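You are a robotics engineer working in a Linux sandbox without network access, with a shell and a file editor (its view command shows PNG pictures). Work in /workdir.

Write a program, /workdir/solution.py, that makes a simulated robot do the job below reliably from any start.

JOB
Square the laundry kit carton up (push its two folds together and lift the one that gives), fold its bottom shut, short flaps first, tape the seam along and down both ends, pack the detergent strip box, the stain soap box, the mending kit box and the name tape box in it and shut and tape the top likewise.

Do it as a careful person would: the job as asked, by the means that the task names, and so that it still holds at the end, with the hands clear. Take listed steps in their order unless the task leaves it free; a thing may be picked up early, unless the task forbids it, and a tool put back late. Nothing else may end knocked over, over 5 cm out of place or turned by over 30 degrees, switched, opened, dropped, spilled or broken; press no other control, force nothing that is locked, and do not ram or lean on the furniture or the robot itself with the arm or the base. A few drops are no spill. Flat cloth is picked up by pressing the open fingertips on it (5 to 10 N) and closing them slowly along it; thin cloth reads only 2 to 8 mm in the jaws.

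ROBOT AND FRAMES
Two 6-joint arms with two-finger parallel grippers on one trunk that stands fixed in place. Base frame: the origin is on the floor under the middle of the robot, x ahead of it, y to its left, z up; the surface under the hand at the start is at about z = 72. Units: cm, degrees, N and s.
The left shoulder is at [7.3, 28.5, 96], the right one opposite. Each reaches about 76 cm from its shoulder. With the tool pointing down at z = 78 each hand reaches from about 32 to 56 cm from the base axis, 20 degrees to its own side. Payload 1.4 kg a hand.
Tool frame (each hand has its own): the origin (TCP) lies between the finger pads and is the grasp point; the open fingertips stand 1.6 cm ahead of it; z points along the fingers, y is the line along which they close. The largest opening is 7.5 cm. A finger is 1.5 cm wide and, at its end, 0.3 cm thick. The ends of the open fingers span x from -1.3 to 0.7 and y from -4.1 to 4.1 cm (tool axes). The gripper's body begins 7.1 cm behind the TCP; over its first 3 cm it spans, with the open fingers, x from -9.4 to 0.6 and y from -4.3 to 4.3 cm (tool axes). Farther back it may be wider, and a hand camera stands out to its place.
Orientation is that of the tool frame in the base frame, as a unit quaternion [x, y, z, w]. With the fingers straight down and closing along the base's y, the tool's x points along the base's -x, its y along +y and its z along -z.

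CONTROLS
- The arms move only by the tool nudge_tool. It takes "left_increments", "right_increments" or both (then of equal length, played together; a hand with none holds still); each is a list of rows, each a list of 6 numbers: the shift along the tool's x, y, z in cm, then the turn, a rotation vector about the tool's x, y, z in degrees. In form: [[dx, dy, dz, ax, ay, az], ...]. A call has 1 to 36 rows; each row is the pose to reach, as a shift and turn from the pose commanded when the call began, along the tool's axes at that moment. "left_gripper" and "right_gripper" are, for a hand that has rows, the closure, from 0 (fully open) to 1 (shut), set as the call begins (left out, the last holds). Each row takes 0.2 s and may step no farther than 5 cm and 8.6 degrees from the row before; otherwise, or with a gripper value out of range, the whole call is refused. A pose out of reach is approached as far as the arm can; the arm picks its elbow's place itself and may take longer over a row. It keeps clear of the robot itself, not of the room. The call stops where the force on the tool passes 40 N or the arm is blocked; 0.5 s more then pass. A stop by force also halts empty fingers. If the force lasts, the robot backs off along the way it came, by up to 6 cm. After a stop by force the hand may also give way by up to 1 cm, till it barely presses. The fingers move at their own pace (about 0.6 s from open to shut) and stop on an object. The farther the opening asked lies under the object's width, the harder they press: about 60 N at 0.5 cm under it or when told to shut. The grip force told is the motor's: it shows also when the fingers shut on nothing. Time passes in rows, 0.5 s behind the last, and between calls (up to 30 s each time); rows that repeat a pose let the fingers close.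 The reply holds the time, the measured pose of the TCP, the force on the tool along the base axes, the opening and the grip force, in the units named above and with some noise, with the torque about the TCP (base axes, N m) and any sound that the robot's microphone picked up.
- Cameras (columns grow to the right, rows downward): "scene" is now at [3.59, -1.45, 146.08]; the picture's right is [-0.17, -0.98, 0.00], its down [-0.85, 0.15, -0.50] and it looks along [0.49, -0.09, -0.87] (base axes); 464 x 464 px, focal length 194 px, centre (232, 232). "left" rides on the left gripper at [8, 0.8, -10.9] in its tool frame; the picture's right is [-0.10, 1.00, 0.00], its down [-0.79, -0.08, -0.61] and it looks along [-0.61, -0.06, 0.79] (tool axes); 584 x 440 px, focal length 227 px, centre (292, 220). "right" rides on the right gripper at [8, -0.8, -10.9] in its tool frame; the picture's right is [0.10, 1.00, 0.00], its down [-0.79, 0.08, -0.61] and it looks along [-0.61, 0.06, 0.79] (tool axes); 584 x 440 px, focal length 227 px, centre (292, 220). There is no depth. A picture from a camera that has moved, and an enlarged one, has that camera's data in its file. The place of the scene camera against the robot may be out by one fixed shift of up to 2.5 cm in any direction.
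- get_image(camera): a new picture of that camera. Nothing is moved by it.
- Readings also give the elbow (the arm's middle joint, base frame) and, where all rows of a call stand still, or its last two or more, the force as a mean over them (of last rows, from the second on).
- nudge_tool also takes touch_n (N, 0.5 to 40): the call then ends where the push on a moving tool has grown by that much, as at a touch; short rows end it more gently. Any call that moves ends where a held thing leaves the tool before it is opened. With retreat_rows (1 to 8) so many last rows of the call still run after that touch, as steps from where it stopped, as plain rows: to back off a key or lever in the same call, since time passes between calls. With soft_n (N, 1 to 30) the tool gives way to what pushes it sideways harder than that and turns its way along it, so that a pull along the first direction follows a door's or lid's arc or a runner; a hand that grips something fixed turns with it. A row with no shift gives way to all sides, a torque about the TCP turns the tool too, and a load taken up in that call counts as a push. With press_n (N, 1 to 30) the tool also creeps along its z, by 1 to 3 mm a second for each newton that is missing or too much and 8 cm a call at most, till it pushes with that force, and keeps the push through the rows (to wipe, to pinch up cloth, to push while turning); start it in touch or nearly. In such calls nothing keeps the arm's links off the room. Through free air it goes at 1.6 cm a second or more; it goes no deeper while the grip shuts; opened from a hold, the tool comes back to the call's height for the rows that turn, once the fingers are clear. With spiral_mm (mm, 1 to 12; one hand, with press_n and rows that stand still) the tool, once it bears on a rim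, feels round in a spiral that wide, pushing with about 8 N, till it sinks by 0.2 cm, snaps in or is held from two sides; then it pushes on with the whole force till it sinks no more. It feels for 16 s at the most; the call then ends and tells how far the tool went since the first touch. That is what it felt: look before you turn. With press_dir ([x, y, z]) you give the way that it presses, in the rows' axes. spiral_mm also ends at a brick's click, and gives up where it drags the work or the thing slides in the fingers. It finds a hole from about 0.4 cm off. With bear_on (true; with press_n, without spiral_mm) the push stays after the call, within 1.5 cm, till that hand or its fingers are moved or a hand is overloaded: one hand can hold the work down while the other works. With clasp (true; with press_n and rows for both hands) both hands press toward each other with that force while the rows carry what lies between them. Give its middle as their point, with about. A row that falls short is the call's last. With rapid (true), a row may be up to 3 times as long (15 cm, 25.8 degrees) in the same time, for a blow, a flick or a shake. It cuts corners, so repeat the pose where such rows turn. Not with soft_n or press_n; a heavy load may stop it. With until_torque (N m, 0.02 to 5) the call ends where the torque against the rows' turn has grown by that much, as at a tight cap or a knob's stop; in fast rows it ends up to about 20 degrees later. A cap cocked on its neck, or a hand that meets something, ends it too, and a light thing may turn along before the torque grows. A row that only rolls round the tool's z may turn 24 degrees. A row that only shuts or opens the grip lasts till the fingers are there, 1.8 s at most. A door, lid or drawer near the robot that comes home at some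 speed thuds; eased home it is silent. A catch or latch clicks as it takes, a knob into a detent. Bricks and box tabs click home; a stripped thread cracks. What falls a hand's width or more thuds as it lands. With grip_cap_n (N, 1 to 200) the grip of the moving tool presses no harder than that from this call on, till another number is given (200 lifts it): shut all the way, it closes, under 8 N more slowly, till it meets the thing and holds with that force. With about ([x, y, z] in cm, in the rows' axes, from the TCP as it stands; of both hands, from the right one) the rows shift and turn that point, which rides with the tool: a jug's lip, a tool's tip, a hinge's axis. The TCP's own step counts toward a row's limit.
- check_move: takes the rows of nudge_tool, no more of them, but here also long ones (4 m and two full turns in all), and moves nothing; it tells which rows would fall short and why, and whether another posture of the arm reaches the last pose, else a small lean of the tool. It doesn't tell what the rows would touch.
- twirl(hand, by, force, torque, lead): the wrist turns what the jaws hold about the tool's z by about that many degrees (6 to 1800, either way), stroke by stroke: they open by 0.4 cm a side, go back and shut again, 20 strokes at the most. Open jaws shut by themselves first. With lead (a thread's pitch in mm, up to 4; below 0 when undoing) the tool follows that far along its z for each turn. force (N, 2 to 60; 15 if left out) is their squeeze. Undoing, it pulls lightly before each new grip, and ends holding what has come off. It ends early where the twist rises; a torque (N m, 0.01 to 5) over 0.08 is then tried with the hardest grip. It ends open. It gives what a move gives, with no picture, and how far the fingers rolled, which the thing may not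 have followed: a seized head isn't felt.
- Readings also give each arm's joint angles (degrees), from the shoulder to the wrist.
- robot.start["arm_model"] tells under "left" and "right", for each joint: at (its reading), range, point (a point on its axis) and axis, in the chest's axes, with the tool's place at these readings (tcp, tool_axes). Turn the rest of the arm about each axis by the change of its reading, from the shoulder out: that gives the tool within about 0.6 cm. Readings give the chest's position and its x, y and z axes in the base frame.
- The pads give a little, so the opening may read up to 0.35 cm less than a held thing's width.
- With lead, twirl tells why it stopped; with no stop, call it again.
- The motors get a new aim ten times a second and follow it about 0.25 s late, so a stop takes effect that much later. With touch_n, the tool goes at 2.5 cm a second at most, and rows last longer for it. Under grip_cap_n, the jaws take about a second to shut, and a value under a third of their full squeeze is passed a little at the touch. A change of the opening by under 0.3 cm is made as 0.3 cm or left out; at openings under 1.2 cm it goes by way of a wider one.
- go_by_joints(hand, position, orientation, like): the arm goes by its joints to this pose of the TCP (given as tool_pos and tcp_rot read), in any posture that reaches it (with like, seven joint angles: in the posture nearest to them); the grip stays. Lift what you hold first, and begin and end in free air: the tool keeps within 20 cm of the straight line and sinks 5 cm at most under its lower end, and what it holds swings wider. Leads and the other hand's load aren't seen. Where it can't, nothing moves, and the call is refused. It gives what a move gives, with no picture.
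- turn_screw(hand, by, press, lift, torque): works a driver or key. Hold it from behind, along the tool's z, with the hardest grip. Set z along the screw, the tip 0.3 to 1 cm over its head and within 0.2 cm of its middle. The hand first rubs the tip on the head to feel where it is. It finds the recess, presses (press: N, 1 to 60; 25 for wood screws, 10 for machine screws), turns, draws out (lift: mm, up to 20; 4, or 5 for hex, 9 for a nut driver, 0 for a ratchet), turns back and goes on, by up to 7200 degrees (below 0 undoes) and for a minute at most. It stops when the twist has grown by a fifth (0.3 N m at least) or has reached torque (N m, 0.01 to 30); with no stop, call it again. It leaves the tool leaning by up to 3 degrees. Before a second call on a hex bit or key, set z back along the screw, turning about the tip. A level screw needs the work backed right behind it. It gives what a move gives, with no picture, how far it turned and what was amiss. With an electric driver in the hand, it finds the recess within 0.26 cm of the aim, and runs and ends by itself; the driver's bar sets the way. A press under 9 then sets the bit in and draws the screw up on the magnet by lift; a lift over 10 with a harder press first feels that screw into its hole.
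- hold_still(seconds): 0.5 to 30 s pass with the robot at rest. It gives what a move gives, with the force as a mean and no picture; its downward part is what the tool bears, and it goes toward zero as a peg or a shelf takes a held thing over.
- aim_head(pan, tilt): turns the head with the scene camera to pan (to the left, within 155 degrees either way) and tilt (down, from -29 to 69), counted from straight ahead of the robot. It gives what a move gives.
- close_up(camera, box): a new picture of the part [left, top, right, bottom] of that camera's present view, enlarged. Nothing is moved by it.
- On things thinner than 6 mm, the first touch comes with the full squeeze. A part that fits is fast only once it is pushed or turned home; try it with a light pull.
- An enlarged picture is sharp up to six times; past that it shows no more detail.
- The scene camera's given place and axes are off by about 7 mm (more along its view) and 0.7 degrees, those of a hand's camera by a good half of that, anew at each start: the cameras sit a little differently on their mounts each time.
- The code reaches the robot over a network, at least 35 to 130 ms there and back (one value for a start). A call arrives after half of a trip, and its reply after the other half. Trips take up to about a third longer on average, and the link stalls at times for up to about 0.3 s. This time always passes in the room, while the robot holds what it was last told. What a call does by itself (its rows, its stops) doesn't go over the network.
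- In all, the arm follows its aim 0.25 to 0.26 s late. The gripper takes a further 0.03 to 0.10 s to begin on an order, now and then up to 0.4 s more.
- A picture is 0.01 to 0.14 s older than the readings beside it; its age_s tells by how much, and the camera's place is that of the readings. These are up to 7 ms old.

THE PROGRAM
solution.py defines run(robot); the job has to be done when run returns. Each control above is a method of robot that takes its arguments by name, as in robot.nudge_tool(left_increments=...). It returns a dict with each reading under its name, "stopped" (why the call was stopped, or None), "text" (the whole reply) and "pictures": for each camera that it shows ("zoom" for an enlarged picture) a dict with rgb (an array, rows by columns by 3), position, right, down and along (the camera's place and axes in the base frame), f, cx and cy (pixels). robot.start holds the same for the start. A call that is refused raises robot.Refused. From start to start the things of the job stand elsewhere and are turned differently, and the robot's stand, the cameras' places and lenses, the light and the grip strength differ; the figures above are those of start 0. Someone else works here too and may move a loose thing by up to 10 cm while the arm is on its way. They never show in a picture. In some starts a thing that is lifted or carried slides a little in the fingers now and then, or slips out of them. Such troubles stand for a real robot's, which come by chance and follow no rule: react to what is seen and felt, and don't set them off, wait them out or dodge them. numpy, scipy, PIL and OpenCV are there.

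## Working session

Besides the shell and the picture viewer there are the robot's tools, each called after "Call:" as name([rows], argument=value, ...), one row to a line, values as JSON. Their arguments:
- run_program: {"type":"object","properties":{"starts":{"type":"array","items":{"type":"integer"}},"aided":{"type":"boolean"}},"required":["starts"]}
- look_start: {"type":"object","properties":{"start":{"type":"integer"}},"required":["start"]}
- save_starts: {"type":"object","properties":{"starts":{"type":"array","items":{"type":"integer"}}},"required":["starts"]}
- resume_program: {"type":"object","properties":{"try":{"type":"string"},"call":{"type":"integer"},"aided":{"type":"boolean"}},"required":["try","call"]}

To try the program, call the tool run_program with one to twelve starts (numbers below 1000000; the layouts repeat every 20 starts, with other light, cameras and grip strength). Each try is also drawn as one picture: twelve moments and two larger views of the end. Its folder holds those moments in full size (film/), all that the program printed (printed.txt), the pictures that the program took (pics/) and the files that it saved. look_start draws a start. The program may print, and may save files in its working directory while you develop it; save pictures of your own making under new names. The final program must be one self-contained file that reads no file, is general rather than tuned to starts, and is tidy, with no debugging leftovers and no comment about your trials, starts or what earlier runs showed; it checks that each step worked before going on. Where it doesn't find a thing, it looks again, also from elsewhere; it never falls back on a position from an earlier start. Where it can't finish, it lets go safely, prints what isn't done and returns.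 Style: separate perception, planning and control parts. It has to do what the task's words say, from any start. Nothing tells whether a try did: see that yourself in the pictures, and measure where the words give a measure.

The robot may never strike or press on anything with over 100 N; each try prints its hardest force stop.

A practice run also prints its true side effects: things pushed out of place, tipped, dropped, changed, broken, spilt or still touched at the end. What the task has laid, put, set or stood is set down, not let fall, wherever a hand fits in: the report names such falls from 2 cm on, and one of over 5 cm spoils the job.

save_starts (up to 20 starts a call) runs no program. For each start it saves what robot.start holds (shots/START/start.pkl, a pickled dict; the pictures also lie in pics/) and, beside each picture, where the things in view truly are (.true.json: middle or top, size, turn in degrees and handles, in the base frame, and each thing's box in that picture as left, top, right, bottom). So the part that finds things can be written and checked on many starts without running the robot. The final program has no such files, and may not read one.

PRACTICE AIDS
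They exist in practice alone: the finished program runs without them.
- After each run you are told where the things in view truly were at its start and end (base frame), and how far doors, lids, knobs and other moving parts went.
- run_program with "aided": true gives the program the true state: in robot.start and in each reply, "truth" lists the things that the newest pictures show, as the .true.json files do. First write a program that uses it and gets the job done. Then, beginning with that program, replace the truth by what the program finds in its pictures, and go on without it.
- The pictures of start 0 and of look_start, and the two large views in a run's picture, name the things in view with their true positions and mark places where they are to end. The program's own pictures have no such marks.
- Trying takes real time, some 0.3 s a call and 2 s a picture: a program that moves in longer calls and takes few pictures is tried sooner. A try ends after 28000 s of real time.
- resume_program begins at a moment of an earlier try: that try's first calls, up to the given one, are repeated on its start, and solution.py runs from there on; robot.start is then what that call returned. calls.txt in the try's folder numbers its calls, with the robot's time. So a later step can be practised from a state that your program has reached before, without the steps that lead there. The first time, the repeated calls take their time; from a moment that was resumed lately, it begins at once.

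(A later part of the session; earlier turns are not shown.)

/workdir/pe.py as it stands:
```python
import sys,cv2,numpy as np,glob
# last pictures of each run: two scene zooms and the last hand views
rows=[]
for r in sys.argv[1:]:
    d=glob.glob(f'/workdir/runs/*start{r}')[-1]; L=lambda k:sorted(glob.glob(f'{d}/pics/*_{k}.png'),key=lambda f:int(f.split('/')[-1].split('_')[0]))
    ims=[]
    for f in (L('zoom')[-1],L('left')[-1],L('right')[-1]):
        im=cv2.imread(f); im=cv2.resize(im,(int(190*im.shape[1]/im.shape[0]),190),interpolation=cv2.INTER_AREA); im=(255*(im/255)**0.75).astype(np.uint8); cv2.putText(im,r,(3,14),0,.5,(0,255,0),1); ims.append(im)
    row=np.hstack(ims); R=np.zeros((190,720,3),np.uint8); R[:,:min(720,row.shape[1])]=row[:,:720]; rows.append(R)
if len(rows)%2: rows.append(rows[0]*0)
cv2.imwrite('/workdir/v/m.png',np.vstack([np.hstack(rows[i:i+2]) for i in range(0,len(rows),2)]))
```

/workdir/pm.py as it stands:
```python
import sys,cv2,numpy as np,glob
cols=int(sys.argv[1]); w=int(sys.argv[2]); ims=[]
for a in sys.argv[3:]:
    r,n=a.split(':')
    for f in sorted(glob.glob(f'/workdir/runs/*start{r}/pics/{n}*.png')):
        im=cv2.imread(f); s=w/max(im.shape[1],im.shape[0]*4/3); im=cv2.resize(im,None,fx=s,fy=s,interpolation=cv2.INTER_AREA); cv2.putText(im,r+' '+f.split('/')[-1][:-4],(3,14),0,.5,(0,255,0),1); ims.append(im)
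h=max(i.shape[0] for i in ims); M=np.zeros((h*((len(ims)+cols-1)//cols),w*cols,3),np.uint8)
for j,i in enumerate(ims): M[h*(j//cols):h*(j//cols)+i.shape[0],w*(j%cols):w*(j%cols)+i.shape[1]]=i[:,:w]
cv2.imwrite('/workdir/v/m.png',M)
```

Call:
run_program(starts=[1015,1016,1017,1018,1019])

```text
start 1015: the program ran to its end; ended at 952 s after 454 calls; force stops 0; side effects: none; picture: runs/152_start1015/film.png
truly, at the start (base frame, cm): laundry kit carton middle [35.0, -6.5, 73.1], turned -90.0 degrees; detergent strip box middle [54.3, 17.6, 74.2], turned 149.0 degrees; laundry kit carton inside top [30.5, -6.5, 80.7], turned -90.0 degrees; stain soap box middle [40.6, 10.9, 74.4], turned 173.0 degrees; mending kit box middle [30.9, 11.6, 74.0], turned -70.0 degrees; name tape box middle [23.5, 18.0, 74.1], turned -93.0 degrees; laundry kit carton left bottom flap middle [26.5, -3.0, 73.7], turned to 0.0 degrees (shut 90.0, open 0.0); laundry kit carton front bottom flap middle [26.1, -6.5, 73.1], turned to 0.0 degrees (shut 90.0, open 0.0); laundry kit carton left wall middle [35.0, -3.0, 73.7], turned to 2.0 degrees (shut 90.0, open 0.0); laundry kit carton back bottom flap middle [26.1, -21.5, 74.0], turned to 0.0 degrees (shut 90.0, open 0.0); black work board middle [36.0, -15.0, 72.4], turned -90.0 degrees; laundry kit carton left top flap middle [43.5, -3.0, 73.7], turned to 0.0 degrees (shut 90.0, open 0.0); laundry kit carton back wall middle [35.0, -21.5, 74.0], turned to 178.0 degrees (shut 90.0, open 0.0); laundry kit carton right bottom flap middle [26.5, -25.0, 73.3], turned to -0.0 degrees (shut 90.0, open 0.0); laundry kit carton front top flap middle [43.9, -6.5, 73.1], turned to 0.0 degrees (shut 90.0, open 0.0);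 laundry kit carton right wall middle [35.0, -25.0, 73.3], turned to 2.0 degrees (shut 90.0, open 0.0)
truly, at the end (base frame, cm): laundry kit carton middle [40.4, -1.2, 78.1], turned -36.0 degrees; detergent strip box middle [60.6, 12.9, 73.4], turned 142.0 degrees; laundry kit carton inside top [35.9, -7.5, 73.7], turned -36.0 degrees; stain soap box middle [40.7, 11.1, 74.4], turned 171.0 degrees; mending kit box middle [30.9, 11.9, 74.0], turned -68.0 degrees; name tape box middle [23.5, 18.0, 74.1], turned -93.0 degrees; laundry kit carton back top flap middle [30.9, -15.0, 86.8], turned to -21.1 degrees (shut 90.0, open 0.0); laundry kit carton front top flap middle [41.1, -0.3, 86.8], turned to -18.4 degrees (shut 90.0, open 0.0); laundry kit carton left top flap middle [25.2, 0.1, 86.0], turned to -33.7 degrees (shut 90.0, open 0.0); laundry kit carton back wall middle [31.7, -13.9, 78.1], turned to 91.4 degrees (shut 90.0, open 0.0); laundry kit carton right top flap middle [46.8, -15.3, 86.0], turned to -33.3 degrees (shut 90.0, open 0.0); laundry kit carton left wall middle [26.9, -1.1, 78.1], turned to 88.6 degrees (shut 90.0, open 0.0); laundry kit carton front bottom flap middle [38.1, -4.3, 73.1], turned to 90.6 degrees (shut 90.0, open 0.0); laundry kit carton left bottom flap middle [30.1, -3.2, 73.9], turned to 96.5 degrees (shut 90.0, open 0.0); laundry kit carton back bottom flap middle [33.9, -10.8, 73.1], turned to 90.5 degrees (shut 90.0, open 0.0); laundry kit carton right wall middle [45.1, -14.1, 78.1], turned to 88.6 degrees (shut 90.0, open 0.0)
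truly, parts that move: laundry kit carton left bottom flap turns from 90 (shut) to 0 (open) degrees: 0 at the start, 0 to 163.6 on the way, 96.5 at the end; laundry kit carton front bottom flap turns from 90 (shut) to 0 (open) degrees: 0 at the start, -32.3 to 90.7 on the way, 90.6 at the end; laundry kit carton left wall turns from 90 (shut) to 0 (open) degrees: 2 at the start, 2 to 134.8 on the way, 88.6 at the end; laundry kit carton back bottom flap turns from 90 (shut) to 0 (open) degrees: 0 at the start, -41.3 to 90.7 on the way, 90.5 at the end; laundry kit carton left top flap turns from 90 (shut) to 0 (open) degrees: 0 at the start, -61.7 to 0 on the way, -33.7 at the end; laundry kit carton back wall turns from 90 (shut) to 0 (open) degrees: 178 at the start, 45.2 to 178 on the way, 91.4 at the end; laundry kit carton right bottom flap turns from 90 (shut) to 0 (open) degrees: -0 at the start, -0 to 161.6 on the way, 95.4 at the end; laundry kit carton front top flap turns from 90 (shut) to 0 (open) degrees: 0 at the start, -37.4 to 2.1 on the way, -18.4 at the end
the detergent strip box has been moved; trying again
Stopped: the detergent strip box cannot be pushed within reach. Not done: pack the four boxes; fold the top shut; tape the top; put the tape gun back.

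start 1016: the program ran to its end; ended at 1982 s after 989 calls; force stops 1, the hardest at 42 N; side effects: none; picture: runs/152_start1016/film.png
truly, at the start (base frame, cm): laundry kit carton middle [38.6, -5.6, 73.1], turned -73.0 degrees; detergent strip box middle [50.6, 13.2, 74.3], turned -179.0 degrees; laundry kit carton inside top [34.3, -6.9, 80.7], turned -73.0 degrees; stain soap box middle [44.6, 23.1, 74.4], turned 128.0 degrees; mending kit box middle [30.4, 25.0, 74.0], turned 115.0 degrees; name tape box middle [29.9, 13.0, 74.1], turned -91.0 degrees; laundry kit carton left bottom flap middle [29.5, -4.7, 73.7], turned to 0.0 degrees (shut 90.0, open 0.0); laundry kit carton front bottom flap middle [30.1, -8.2, 73.1], turned to 0.0 degrees (shut 90.0, open 0.0); laundry kit carton left wall middle [37.6, -2.3, 73.7], turned to 2.0 degrees (shut 90.0, open 0.0); black work board middle [36.7, -17.0, 72.4], turned -88.0 degrees; laundry kit carton back bottom flap middle [34.4, -22.6, 74.0], turned to 0.0 degrees (shut 90.0, open 0.0); laundry kit carton left top flap middle [45.7, 0.2, 73.7], turned to 0.0 degrees (shut 90.0, open 0.0); laundry kit carton back wall middle [42.9, -20.0, 74.0], turned to 178.0 degrees (shut 90.0, open 0.0); laundry kit carton front top flap middle [47.1, -3.1, 73.1], turned to 0.0 degrees (shut 90.0, open 0.0); laundry kit carton back top flap middle [51.4, -17.4, 74.0], turned to 0.0 degrees (shut 90.0, open 0.0)
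truly, at the end (base frame, cm): laundry kit carton middle [30.0, -17.0, 78.1], turned 122.0 degrees; laundry kit carton front top flap middle [33.2, -14.9, 83.2], turned to 90.3 degrees (shut 90.0, open 0.0); laundry kit carton left top flap middle [40.7, -19.3, 82.3], turned to 97.4 degrees (shut 90.0, open 0.0); laundry kit carton right top flap middle [32.5, -6.9, 82.8], turned to 90.0 degrees (shut 90.0, open 0.0); laundry kit carton left wall middle [42.6, -22.5, 78.1], turned to 92.0 degrees (shut 90.0, open 0.0); laundry kit carton back top flap middle [40.0, -11.2, 83.2], turned to 90.3 degrees (shut 90.0, open 0.0); laundry kit carton right wall middle [30.6, -3.6, 78.1], turned to 92.0 degrees (shut 90.0, open 0.0); laundry kit carton front bottom flap middle [33.2, -14.9, 73.1], turned to 90.0 degrees (shut 90.0, open 0.0); black work board middle [36.9, -17.1, 72.4], turned -88.0 degrees; laundry kit carton back wall middle [43.2, -9.2, 78.1], turned to 88.0 degrees (shut 90.0, open 0.0); red tape gun middle [38.6, -49.9, 75.8], turned 2.0 degrees; carton leaflet middle [68.6, -17.3, 85.3], turned -95.0 degrees
truly, parts that move: laundry kit carton left bottom flap turns from 90 (shut) to 0 (open) degrees: 0 at the start, 0 to 164.3 on the way, 95.8 at the end; laundry kit carton front bottom flap turns from 90 (shut) to 0 (open) degrees: 0 at the start, -34.5 to 90.6 on the way, 90 at the end; laundry kit carton left wall turns from 90 (shut) to 0 (open) degrees: 2 at the start, 2 to 134.8 on the way, 92 at the end; laundry kit carton back bottom flap turns from 90 (shut) to 0 (open) degrees: 0 at the start, -41 to 90.7 on the way, 90 at the end; laundry kit carton left top flap turns from 90 (shut) to 0 (open) degrees: 0 at the start, -62.7 to 161.5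 on the way, 97.4 at the end; laundry kit carton back wall turns from 90 (shut) to 0 (open) degrees: 178 at the start, 45.2 to 178 on the way, 88 at the end; laundry kit carton front top flap turns from 90 (shut) to 0 (open) degrees: 0 at the start, -42 to 90.9 on the way, 90.3 at the end; laundry kit carton back top flap turns from 90 (shut) to 0 (open) degrees: 0 at the start, -39.9 to 90.3 on the way, 90.3 at the end
the tape does not lie as it should; trying again

start 1017: the program ran to its end; ended at 1568 s after 829 calls; force stops 0; side effects: none; picture: runs/152_start1017/film.png
truly, at the start (base frame, cm): laundry kit carton middle [33.6, 5.5, 73.1], turned -89.0 degrees; detergent strip box middle [47.8, 25.0, 74.3], turned 145.0 degrees; laundry kit carton inside top [29.1, 5.4, 80.7], turned -89.0 degrees; stain soap box middle [36.9, 30.1, 74.4], turned -92.0 degrees; mending kit box middle [29.0, 27.9, 74.0], turned -86.0 degrees; name tape box middle [23.6, 39.0, 74.1], turned 78.0 degrees; laundry kit carton back bottom flap middle [25.0, -9.7, 74.0], turned to 0.0 degrees (shut 90.0, open 0.0); laundry kit carton back wall middle [33.9, -9.5, 74.0], turned to 178.0 degrees (shut 90.0, open 0.0); laundry kit carton front bottom flap middle [24.7, 5.3, 73.1], turned to 0.0 degrees (shut 90.0, open 0.0); black work board middle [34.8, -3.0, 72.4], turned -89.0 degrees; laundry kit carton left bottom flap middle [25.0, 8.8, 73.7], turned to 0.0 degrees (shut 90.0, open 0.0); laundry kit carton left wall middle [33.5, 9.0, 73.7], turned to 2.0 degrees (shut 90.0, open 0.0); laundry kit carton back top flap middle [42.8, -9.3, 74.0], turned to 0.0 degrees (shut 90.0, open 0.0); laundry kit carton front top flap middle [42.4, 5.7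, 73.1], turned to 0.0 degrees (shut 90.0, open 0.0); laundry kit carton left top flap middle [42.0, 9.2, 73.7], turned to 0.0 degrees (shut 90.0, open 0.0); red tape gun middle [35.9, -35.9, 75.8], turned 1.0 degrees
truly, at the end (base frame, cm): laundry kit carton middle [30.5, -10.5, 78.1], turned 125.0 degrees; red tape gun middle [36.8, -35.7, 75.8], turned 1.0 degrees; laundry kit carton right top flap middle [32.5, 0.0, 82.8], turned to 90.0 degrees (shut 90.0, open 0.0); laundry kit carton left top flap middle [40.9, -12.1, 82.2], turned to 98.8 degrees (shut 90.0, open 0.0); laundry kit carton front top flap middle [33.6, -8.4, 83.2], turned to 90.3 degrees (shut 90.0, open 0.0); laundry kit carton left wall middle [43.1, -15.2, 78.1], turned to 88.8 degrees (shut 90.0, open 0.0); laundry kit carton right wall middle [30.3, 3.1, 78.1], turned to 88.8 degrees (shut 90.0, open 0.0); laundry kit carton back top flap middle [39.8, -3.7, 83.2], turned to 90.3 degrees (shut 90.0, open 0.0); laundry kit carton back wall middle [42.9, -1.5, 78.1], turned to 91.2 degrees (shut 90.0, open 0.0); black work board middle [34.9, -3.1, 72.4], turned -89.0 degrees; carton leaflet middle [67.6, 7.2, 85.3], turned -92.0 degrees
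truly, parts that move: laundry kit carton back bottom flap turns from 90 (shut) to 0 (open) degrees: 0 at the start, -42 to 90.7 on the way, 90 at the end; laundry kit carton back wall turns from 90 (shut) to 0 (open) degrees: 178 at the start, 45.3 to 178 on the way, 91.2 at the end; laundry kit carton front bottom flap turns from 90 (shut) to 0 (open) degrees: 0 at the start, -37.3 to 90.8 on the way, 90 at the end; laundry kit carton left bottom flap turns from 90 (shut) to 0 (open) degrees: 0 at the start, 0 to 164.8 on the way, 96.3 at the end; laundry kit carton left wall turns from 90 (shut) to 0 (open) degrees: 2 at the start, 2 to 134.7 on the way, 88.8 at the end; laundry kit carton back top flap turns from 90 (shut) to 0 (open) degrees: 0 at the start, -42 to 90.3 on the way, 90.3 at the end; laundry kit carton front top flap turns from 90 (shut) to 0 (open) degrees: 0 at the start, -40.4 to 90.7 on the way, 90.3 at the end; laundry kit carton left top flap turns from 90 (shut) to 0 (open) degrees: 0 at the start, -62.2 to 162.7 on the way, 98.8 at the end
the tape gun has slipped out of the fingers; trying again

start 1018: the program ran to its end; ended at 1571 s after 814 calls; force stops 0; side effects: none; picture: runs/152_start1018/film.png
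truly, at the start (base frame, cm): laundry kit carton middle [39.0, 2.3, 73.1], turned -91.0 degrees; detergent strip box middle [47.8, 25.2, 74.3], turned 122.0 degrees; laundry kit carton inside top [34.5, 2.4, 80.7], turned -91.0 degrees; stain soap box middle [35.4, 24.9, 74.4], turned 117.0 degrees; mending kit box middle [35.3, 35.8, 74.0], turned 173.0 degrees; name tape box middle [27.8, 27.0, 74.1], turned -94.0 degrees; laundry kit carton back bottom flap middle [29.9, -12.6, 74.0], turned to 0.0 degrees (shut 90.0, open 0.0); laundry kit carton front bottom flap middle [30.1, 2.4, 73.1], turned to 0.0 degrees (shut 90.0, open 0.0); laundry kit carton left bottom flap middle [30.5, 5.9, 73.7], turned to 0.0 degrees (shut 90.0, open 0.0); laundry kit carton right bottom flap middle [30.2, -16.1, 73.3], turned to -0.0 degrees (shut 90.0, open 0.0); laundry kit carton back wall middle [38.7, -12.7, 74.0], turned to 178.0 degrees (shut 90.0, open 0.0); black work board middle [39.8, -6.2, 72.4], turned -91.0 degrees; laundry kit carton left wall middle [39.0, 5.8, 73.7], turned to 2.0 degrees (shut 90.0, open 0.0); laundry kit carton right wall middle [38.7, -16.2, 73.3], turned to 2.0 degrees (shut 90.0, open 0.0); laundry kit carton back top flap middle [47.6, -12.8, 74.0], turned to 0.0 degrees (shut 90.0, open 0.0); laundry kit carton front top flap middle [47.8, 2.2, 73.1], turned to 0.0 degrees (shut 90.0, open 0.0)
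truly, at the end (base frame, cm): laundry kit carton middle [28.9, -12.9, 78.1], turned 123.0 degrees; laundry kit carton front top flap middle [32.1, -10.8, 83.2], turned to 90.3 degrees (shut 90.0, open 0.0); laundry kit carton back top flap middle [38.9, -7.1, 83.2], turned to 90.3 degrees (shut 90.0, open 0.0); laundry kit carton left top flap middle [39.7, -15.1, 82.3], turned to 98.4 degrees (shut 90.0, open 0.0); laundry kit carton right top flap middle [31.4, -2.8, 82.8], turned to 90.0 degrees (shut 90.0, open 0.0); laundry kit carton left wall middle [41.6, -18.4, 78.1], turned to 92.2 degrees (shut 90.0, open 0.0); laundry kit carton back wall middle [42.2, -5.0, 78.1], turned to 87.8 degrees (shut 90.0, open 0.0); laundry kit carton right wall middle [29.5, 0.5, 78.1], turned to 92.2 degrees (shut 90.0, open 0.0); black work board middle [40.0, -6.4, 72.4], turned -91.0 degrees; red tape gun middle [39.9, -39.0, 75.8], turned -1.0 degrees
truly, parts that move: laundry kit carton back bottom flap turns from 90 (shut) to 0 (open) degrees: 0 at the start, -41.1 to 90.6 on the way, 90 at the end; laundry kit carton front bottom flap turns from 90 (shut) to 0 (open) degrees: 0 at the start, -30.7 to 90.6 on the way, 90 at the end; laundry kit carton left bottom flap turns from 90 (shut) to 0 (open) degrees: 0 at the start, 0 to 165 on the way, 97.2 at the end; laundry kit carton right bottom flap turns from 90 (shut) to 0 (open) degrees: -0 at the start, -0 to 164.8 on the way, 89.7 at the end; laundry kit carton back wall turns from 90 (shut) to 0 (open) degrees: 178 at the start, 45.5 to 178 on the way, 87.8 at the end; laundry kit carton left wall turns from 90 (shut) to 0 (open) degrees: 2 at the start, 2 to 134.5 on the way, 92.2 at the end; laundry kit carton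 right wall turns from 90 (shut) to 0 (open) degrees: 2 at the start, 2 to 134.5 on the way, 92.2 at the end; laundry kit carton back top flap turns from 90 (shut) to 0 (open) degrees: 0 at the start, -39.3 to 90.3 on the way, 90.3 at the end
the tape does not lie as it should; trying again

start 1019: the program ran to its end; ended at 2160 s after 1082 calls; force stops 5, the hardest at 59 N; side effects: none; picture: runs/152_start1019/film.png
truly, at the start (base frame, cm): laundry kit carton middle [34.8, 6.2, 73.1], turned -92.0 degrees; detergent strip box middle [55.0, 28.0, 74.2], turned -47.0 degrees; laundry kit carton inside top [30.3, 6.4, 80.7], turned -92.0 degrees; stain soap box middle [40.4, 27.3, 74.4], turned 95.0 degrees; mending kit box middle [31.7, 28.9, 74.0], turned -89.0 degrees; name tape box middle [24.3, 31.2, 74.1], turned -95.0 degrees; laundry kit carton front bottom flap middle [25.9, 6.6, 73.1], turned to 0.0 degrees (shut 90.0, open 0.0); laundry kit carton back bottom flap middle [25.3, -8.4, 74.0], turned to 0.0 degrees (shut 90.0, open 0.0); laundry kit carton left bottom flap middle [26.5, 10.1, 73.7], turned to 0.0 degrees (shut 90.0, open 0.0); laundry kit carton back wall middle [34.2, -8.8, 74.0], turned to 178.0 degrees (shut 90.0, open 0.0); black work board middle [35.4, -2.3, 72.4], turned -92.0 degrees; laundry kit carton left wall middle [34.9, 9.7, 73.7], turned to 2.0 degrees (shut 90.0, open 0.0); laundry kit carton front top flap middle [43.7, 5.8, 73.1], turned to 0.0 degrees (shut 90.0, open 0.0); laundry kit carton back top flap middle [43.0, -9.2, 74.0], turned to 0.0 degrees (shut 90.0, open 0.0); laundry kit carton left top flap middle [43.4, 9.4, 73.7], turned to 0.0 degrees (shut 90.0, open 0.0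); carton leaflet middle [66.3, -1.6, 85.3], turned -89.0 degrees
truly, at the end (base frame, cm): laundry kit carton middle [31.4, -10.7, 78.1], turned 131.0 degrees; red tape gun middle [34.9, -35.5, 75.8], turned -2.0 degrees; laundry kit carton left top flap middle [41.7, -11.1, 82.4], turned to 96.2 degrees (shut 90.0, open 0.0); laundry kit carton front top flap middle [34.2, -8.2, 83.2], turned to 90.3 degrees (shut 90.0, open 0.0); laundry kit carton right top flap middle [32.2, 0.2, 82.8], turned to 90.0 degrees (shut 90.0, open 0.0); laundry kit carton left wall middle [44.3, -13.8, 78.1], turned to 87.4 degrees (shut 90.0, open 0.0); laundry kit carton right wall middle [29.6, 3.0, 78.1], turned to 87.4 degrees (shut 90.0, open 0.0); laundry kit carton back top flap middle [39.6, -2.6, 83.2], turned to 90.3 degrees (shut 90.0, open 0.0); laundry kit carton back wall middle [42.5, -0.1, 78.1], turned to 92.6 degrees (shut 90.0, open 0.0); black work board middle [35.5, -2.4, 72.4], turned -92.0 degrees; carton leaflet middle [66.3, -1.6, 85.3], turned -89.0 degrees
truly, parts that move: laundry kit carton front bottom flap turns from 90 (shut) to 0 (open) degrees: 0 at the start, -34.9 to 90.6 on the way, 90 at the end; laundry kit carton back bottom flap turns from 90 (shut) to 0 (open) degrees: 0 at the start, -38.7 to 90.6 on the way, 90 at the end; laundry kit carton left bottom flap turns from 90 (shut) to 0 (open) degrees: 0 at the start, -0.1 to 159.9 on the way, 92.5 at the end; laundry kit carton back wall turns from 90 (shut) to 0 (open) degrees: 178 at the start, 45.4 to 178 on the way, 92.6 at the end; laundry kit carton left wall turns from 90 (shut) to 0 (open) degrees: 2 at the start, 2 to 134.6 on the way, 87.4 at the end; laundry kit carton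 front top flap turns from 90 (shut) to 0 (open) degrees: 0 at the start, -36.5 to 90.5 on the way, 90.3 at the end; laundry kit carton back top flap turns from 90 (shut) to 0 (open) degrees: 0 at the start, -36.1 to 90.3 on the way, 90.3 at the end; laundry kit carton left top flap turns from 90 (shut) to 0 (open) degrees: 0 at the start, -58.8 to 160.3 on the way, 96.2 at the end
the carton has been moved; trying again
the tape does not lie as it should; trying again
the tape does not lie as it should; trying again
the carton has been moved; trying again
the tape gun has been moved; trying again
```

```bash
cd /workdir && cp solution.py sol_final_v3.py && cmp solution.py runs/152_start1016/solution.py && echo same && python3 pe.py 1011 1012 1013 1014 1016 1017 1018 1019 && cp v/m.png v/m1.png && ls runs/152_start1015/pics | grep png | tail -n 14 | tr '\n' ' ' && python3 pm.py 4 340 $(ls runs/152_start1015/pics | grep png | grep -v right | tail -n 8 | sed 's/_.*//; s/^/1015:/')
```

```text
same
469_right.png 482_zoom.png 483_left.png 484_right.png 486_left.png 487_zoom.png 489_zoom.png 490_left.png 491_right.png 496_zoom.png 497_left.png 498_right.png 501_left.png 502_zoom.png 
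```

View /workdir/v/m1.png

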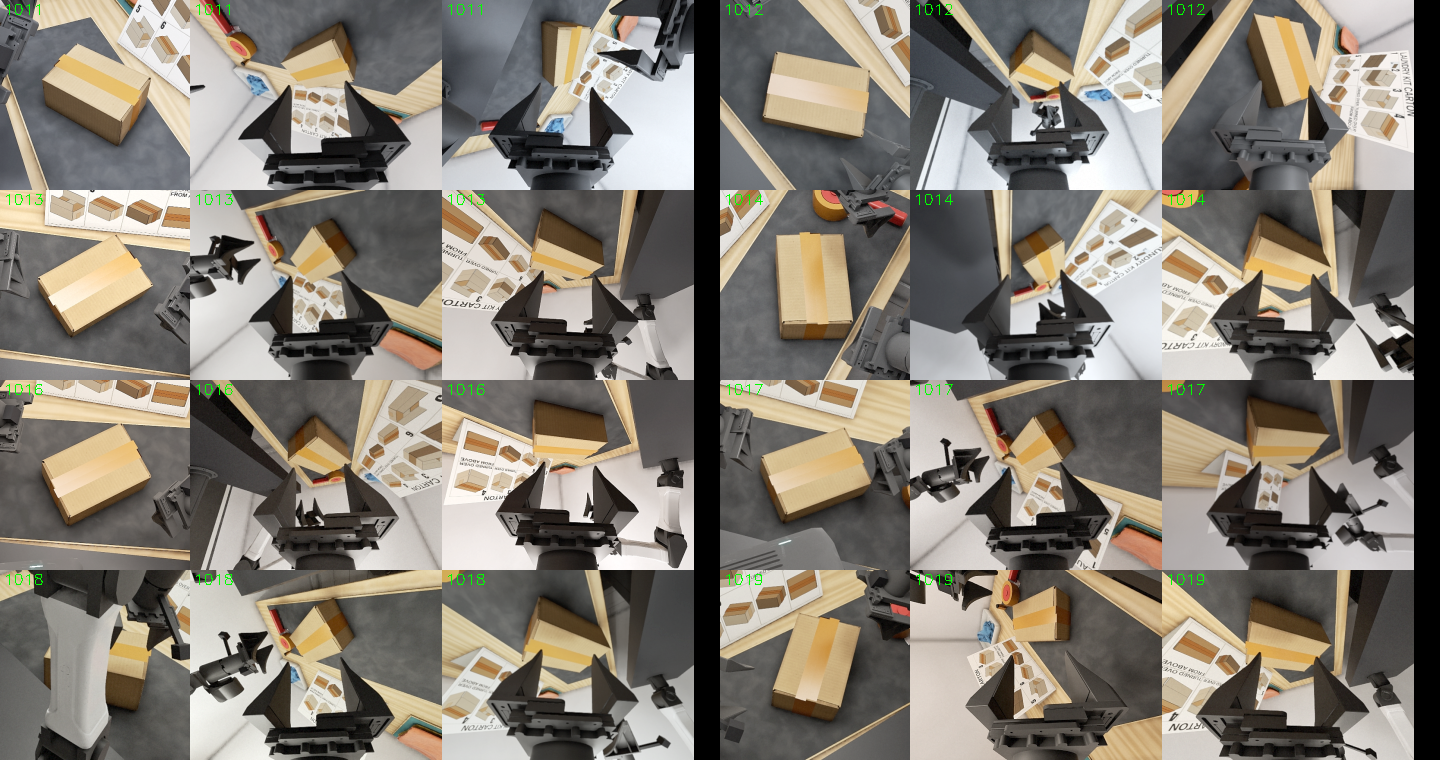

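View /workdir/v/m.png

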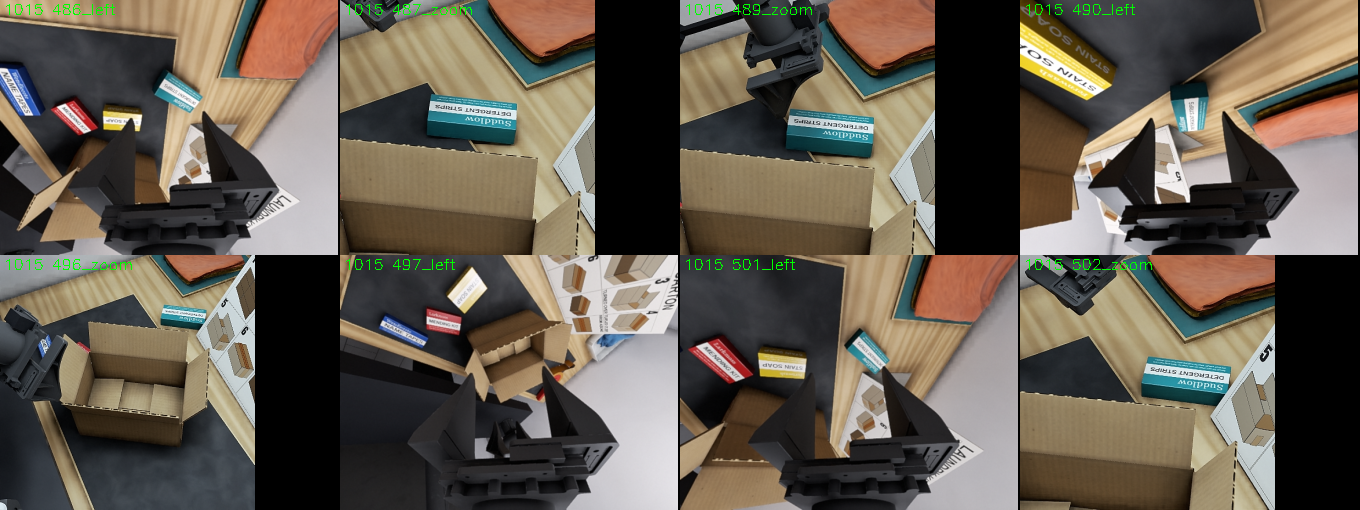

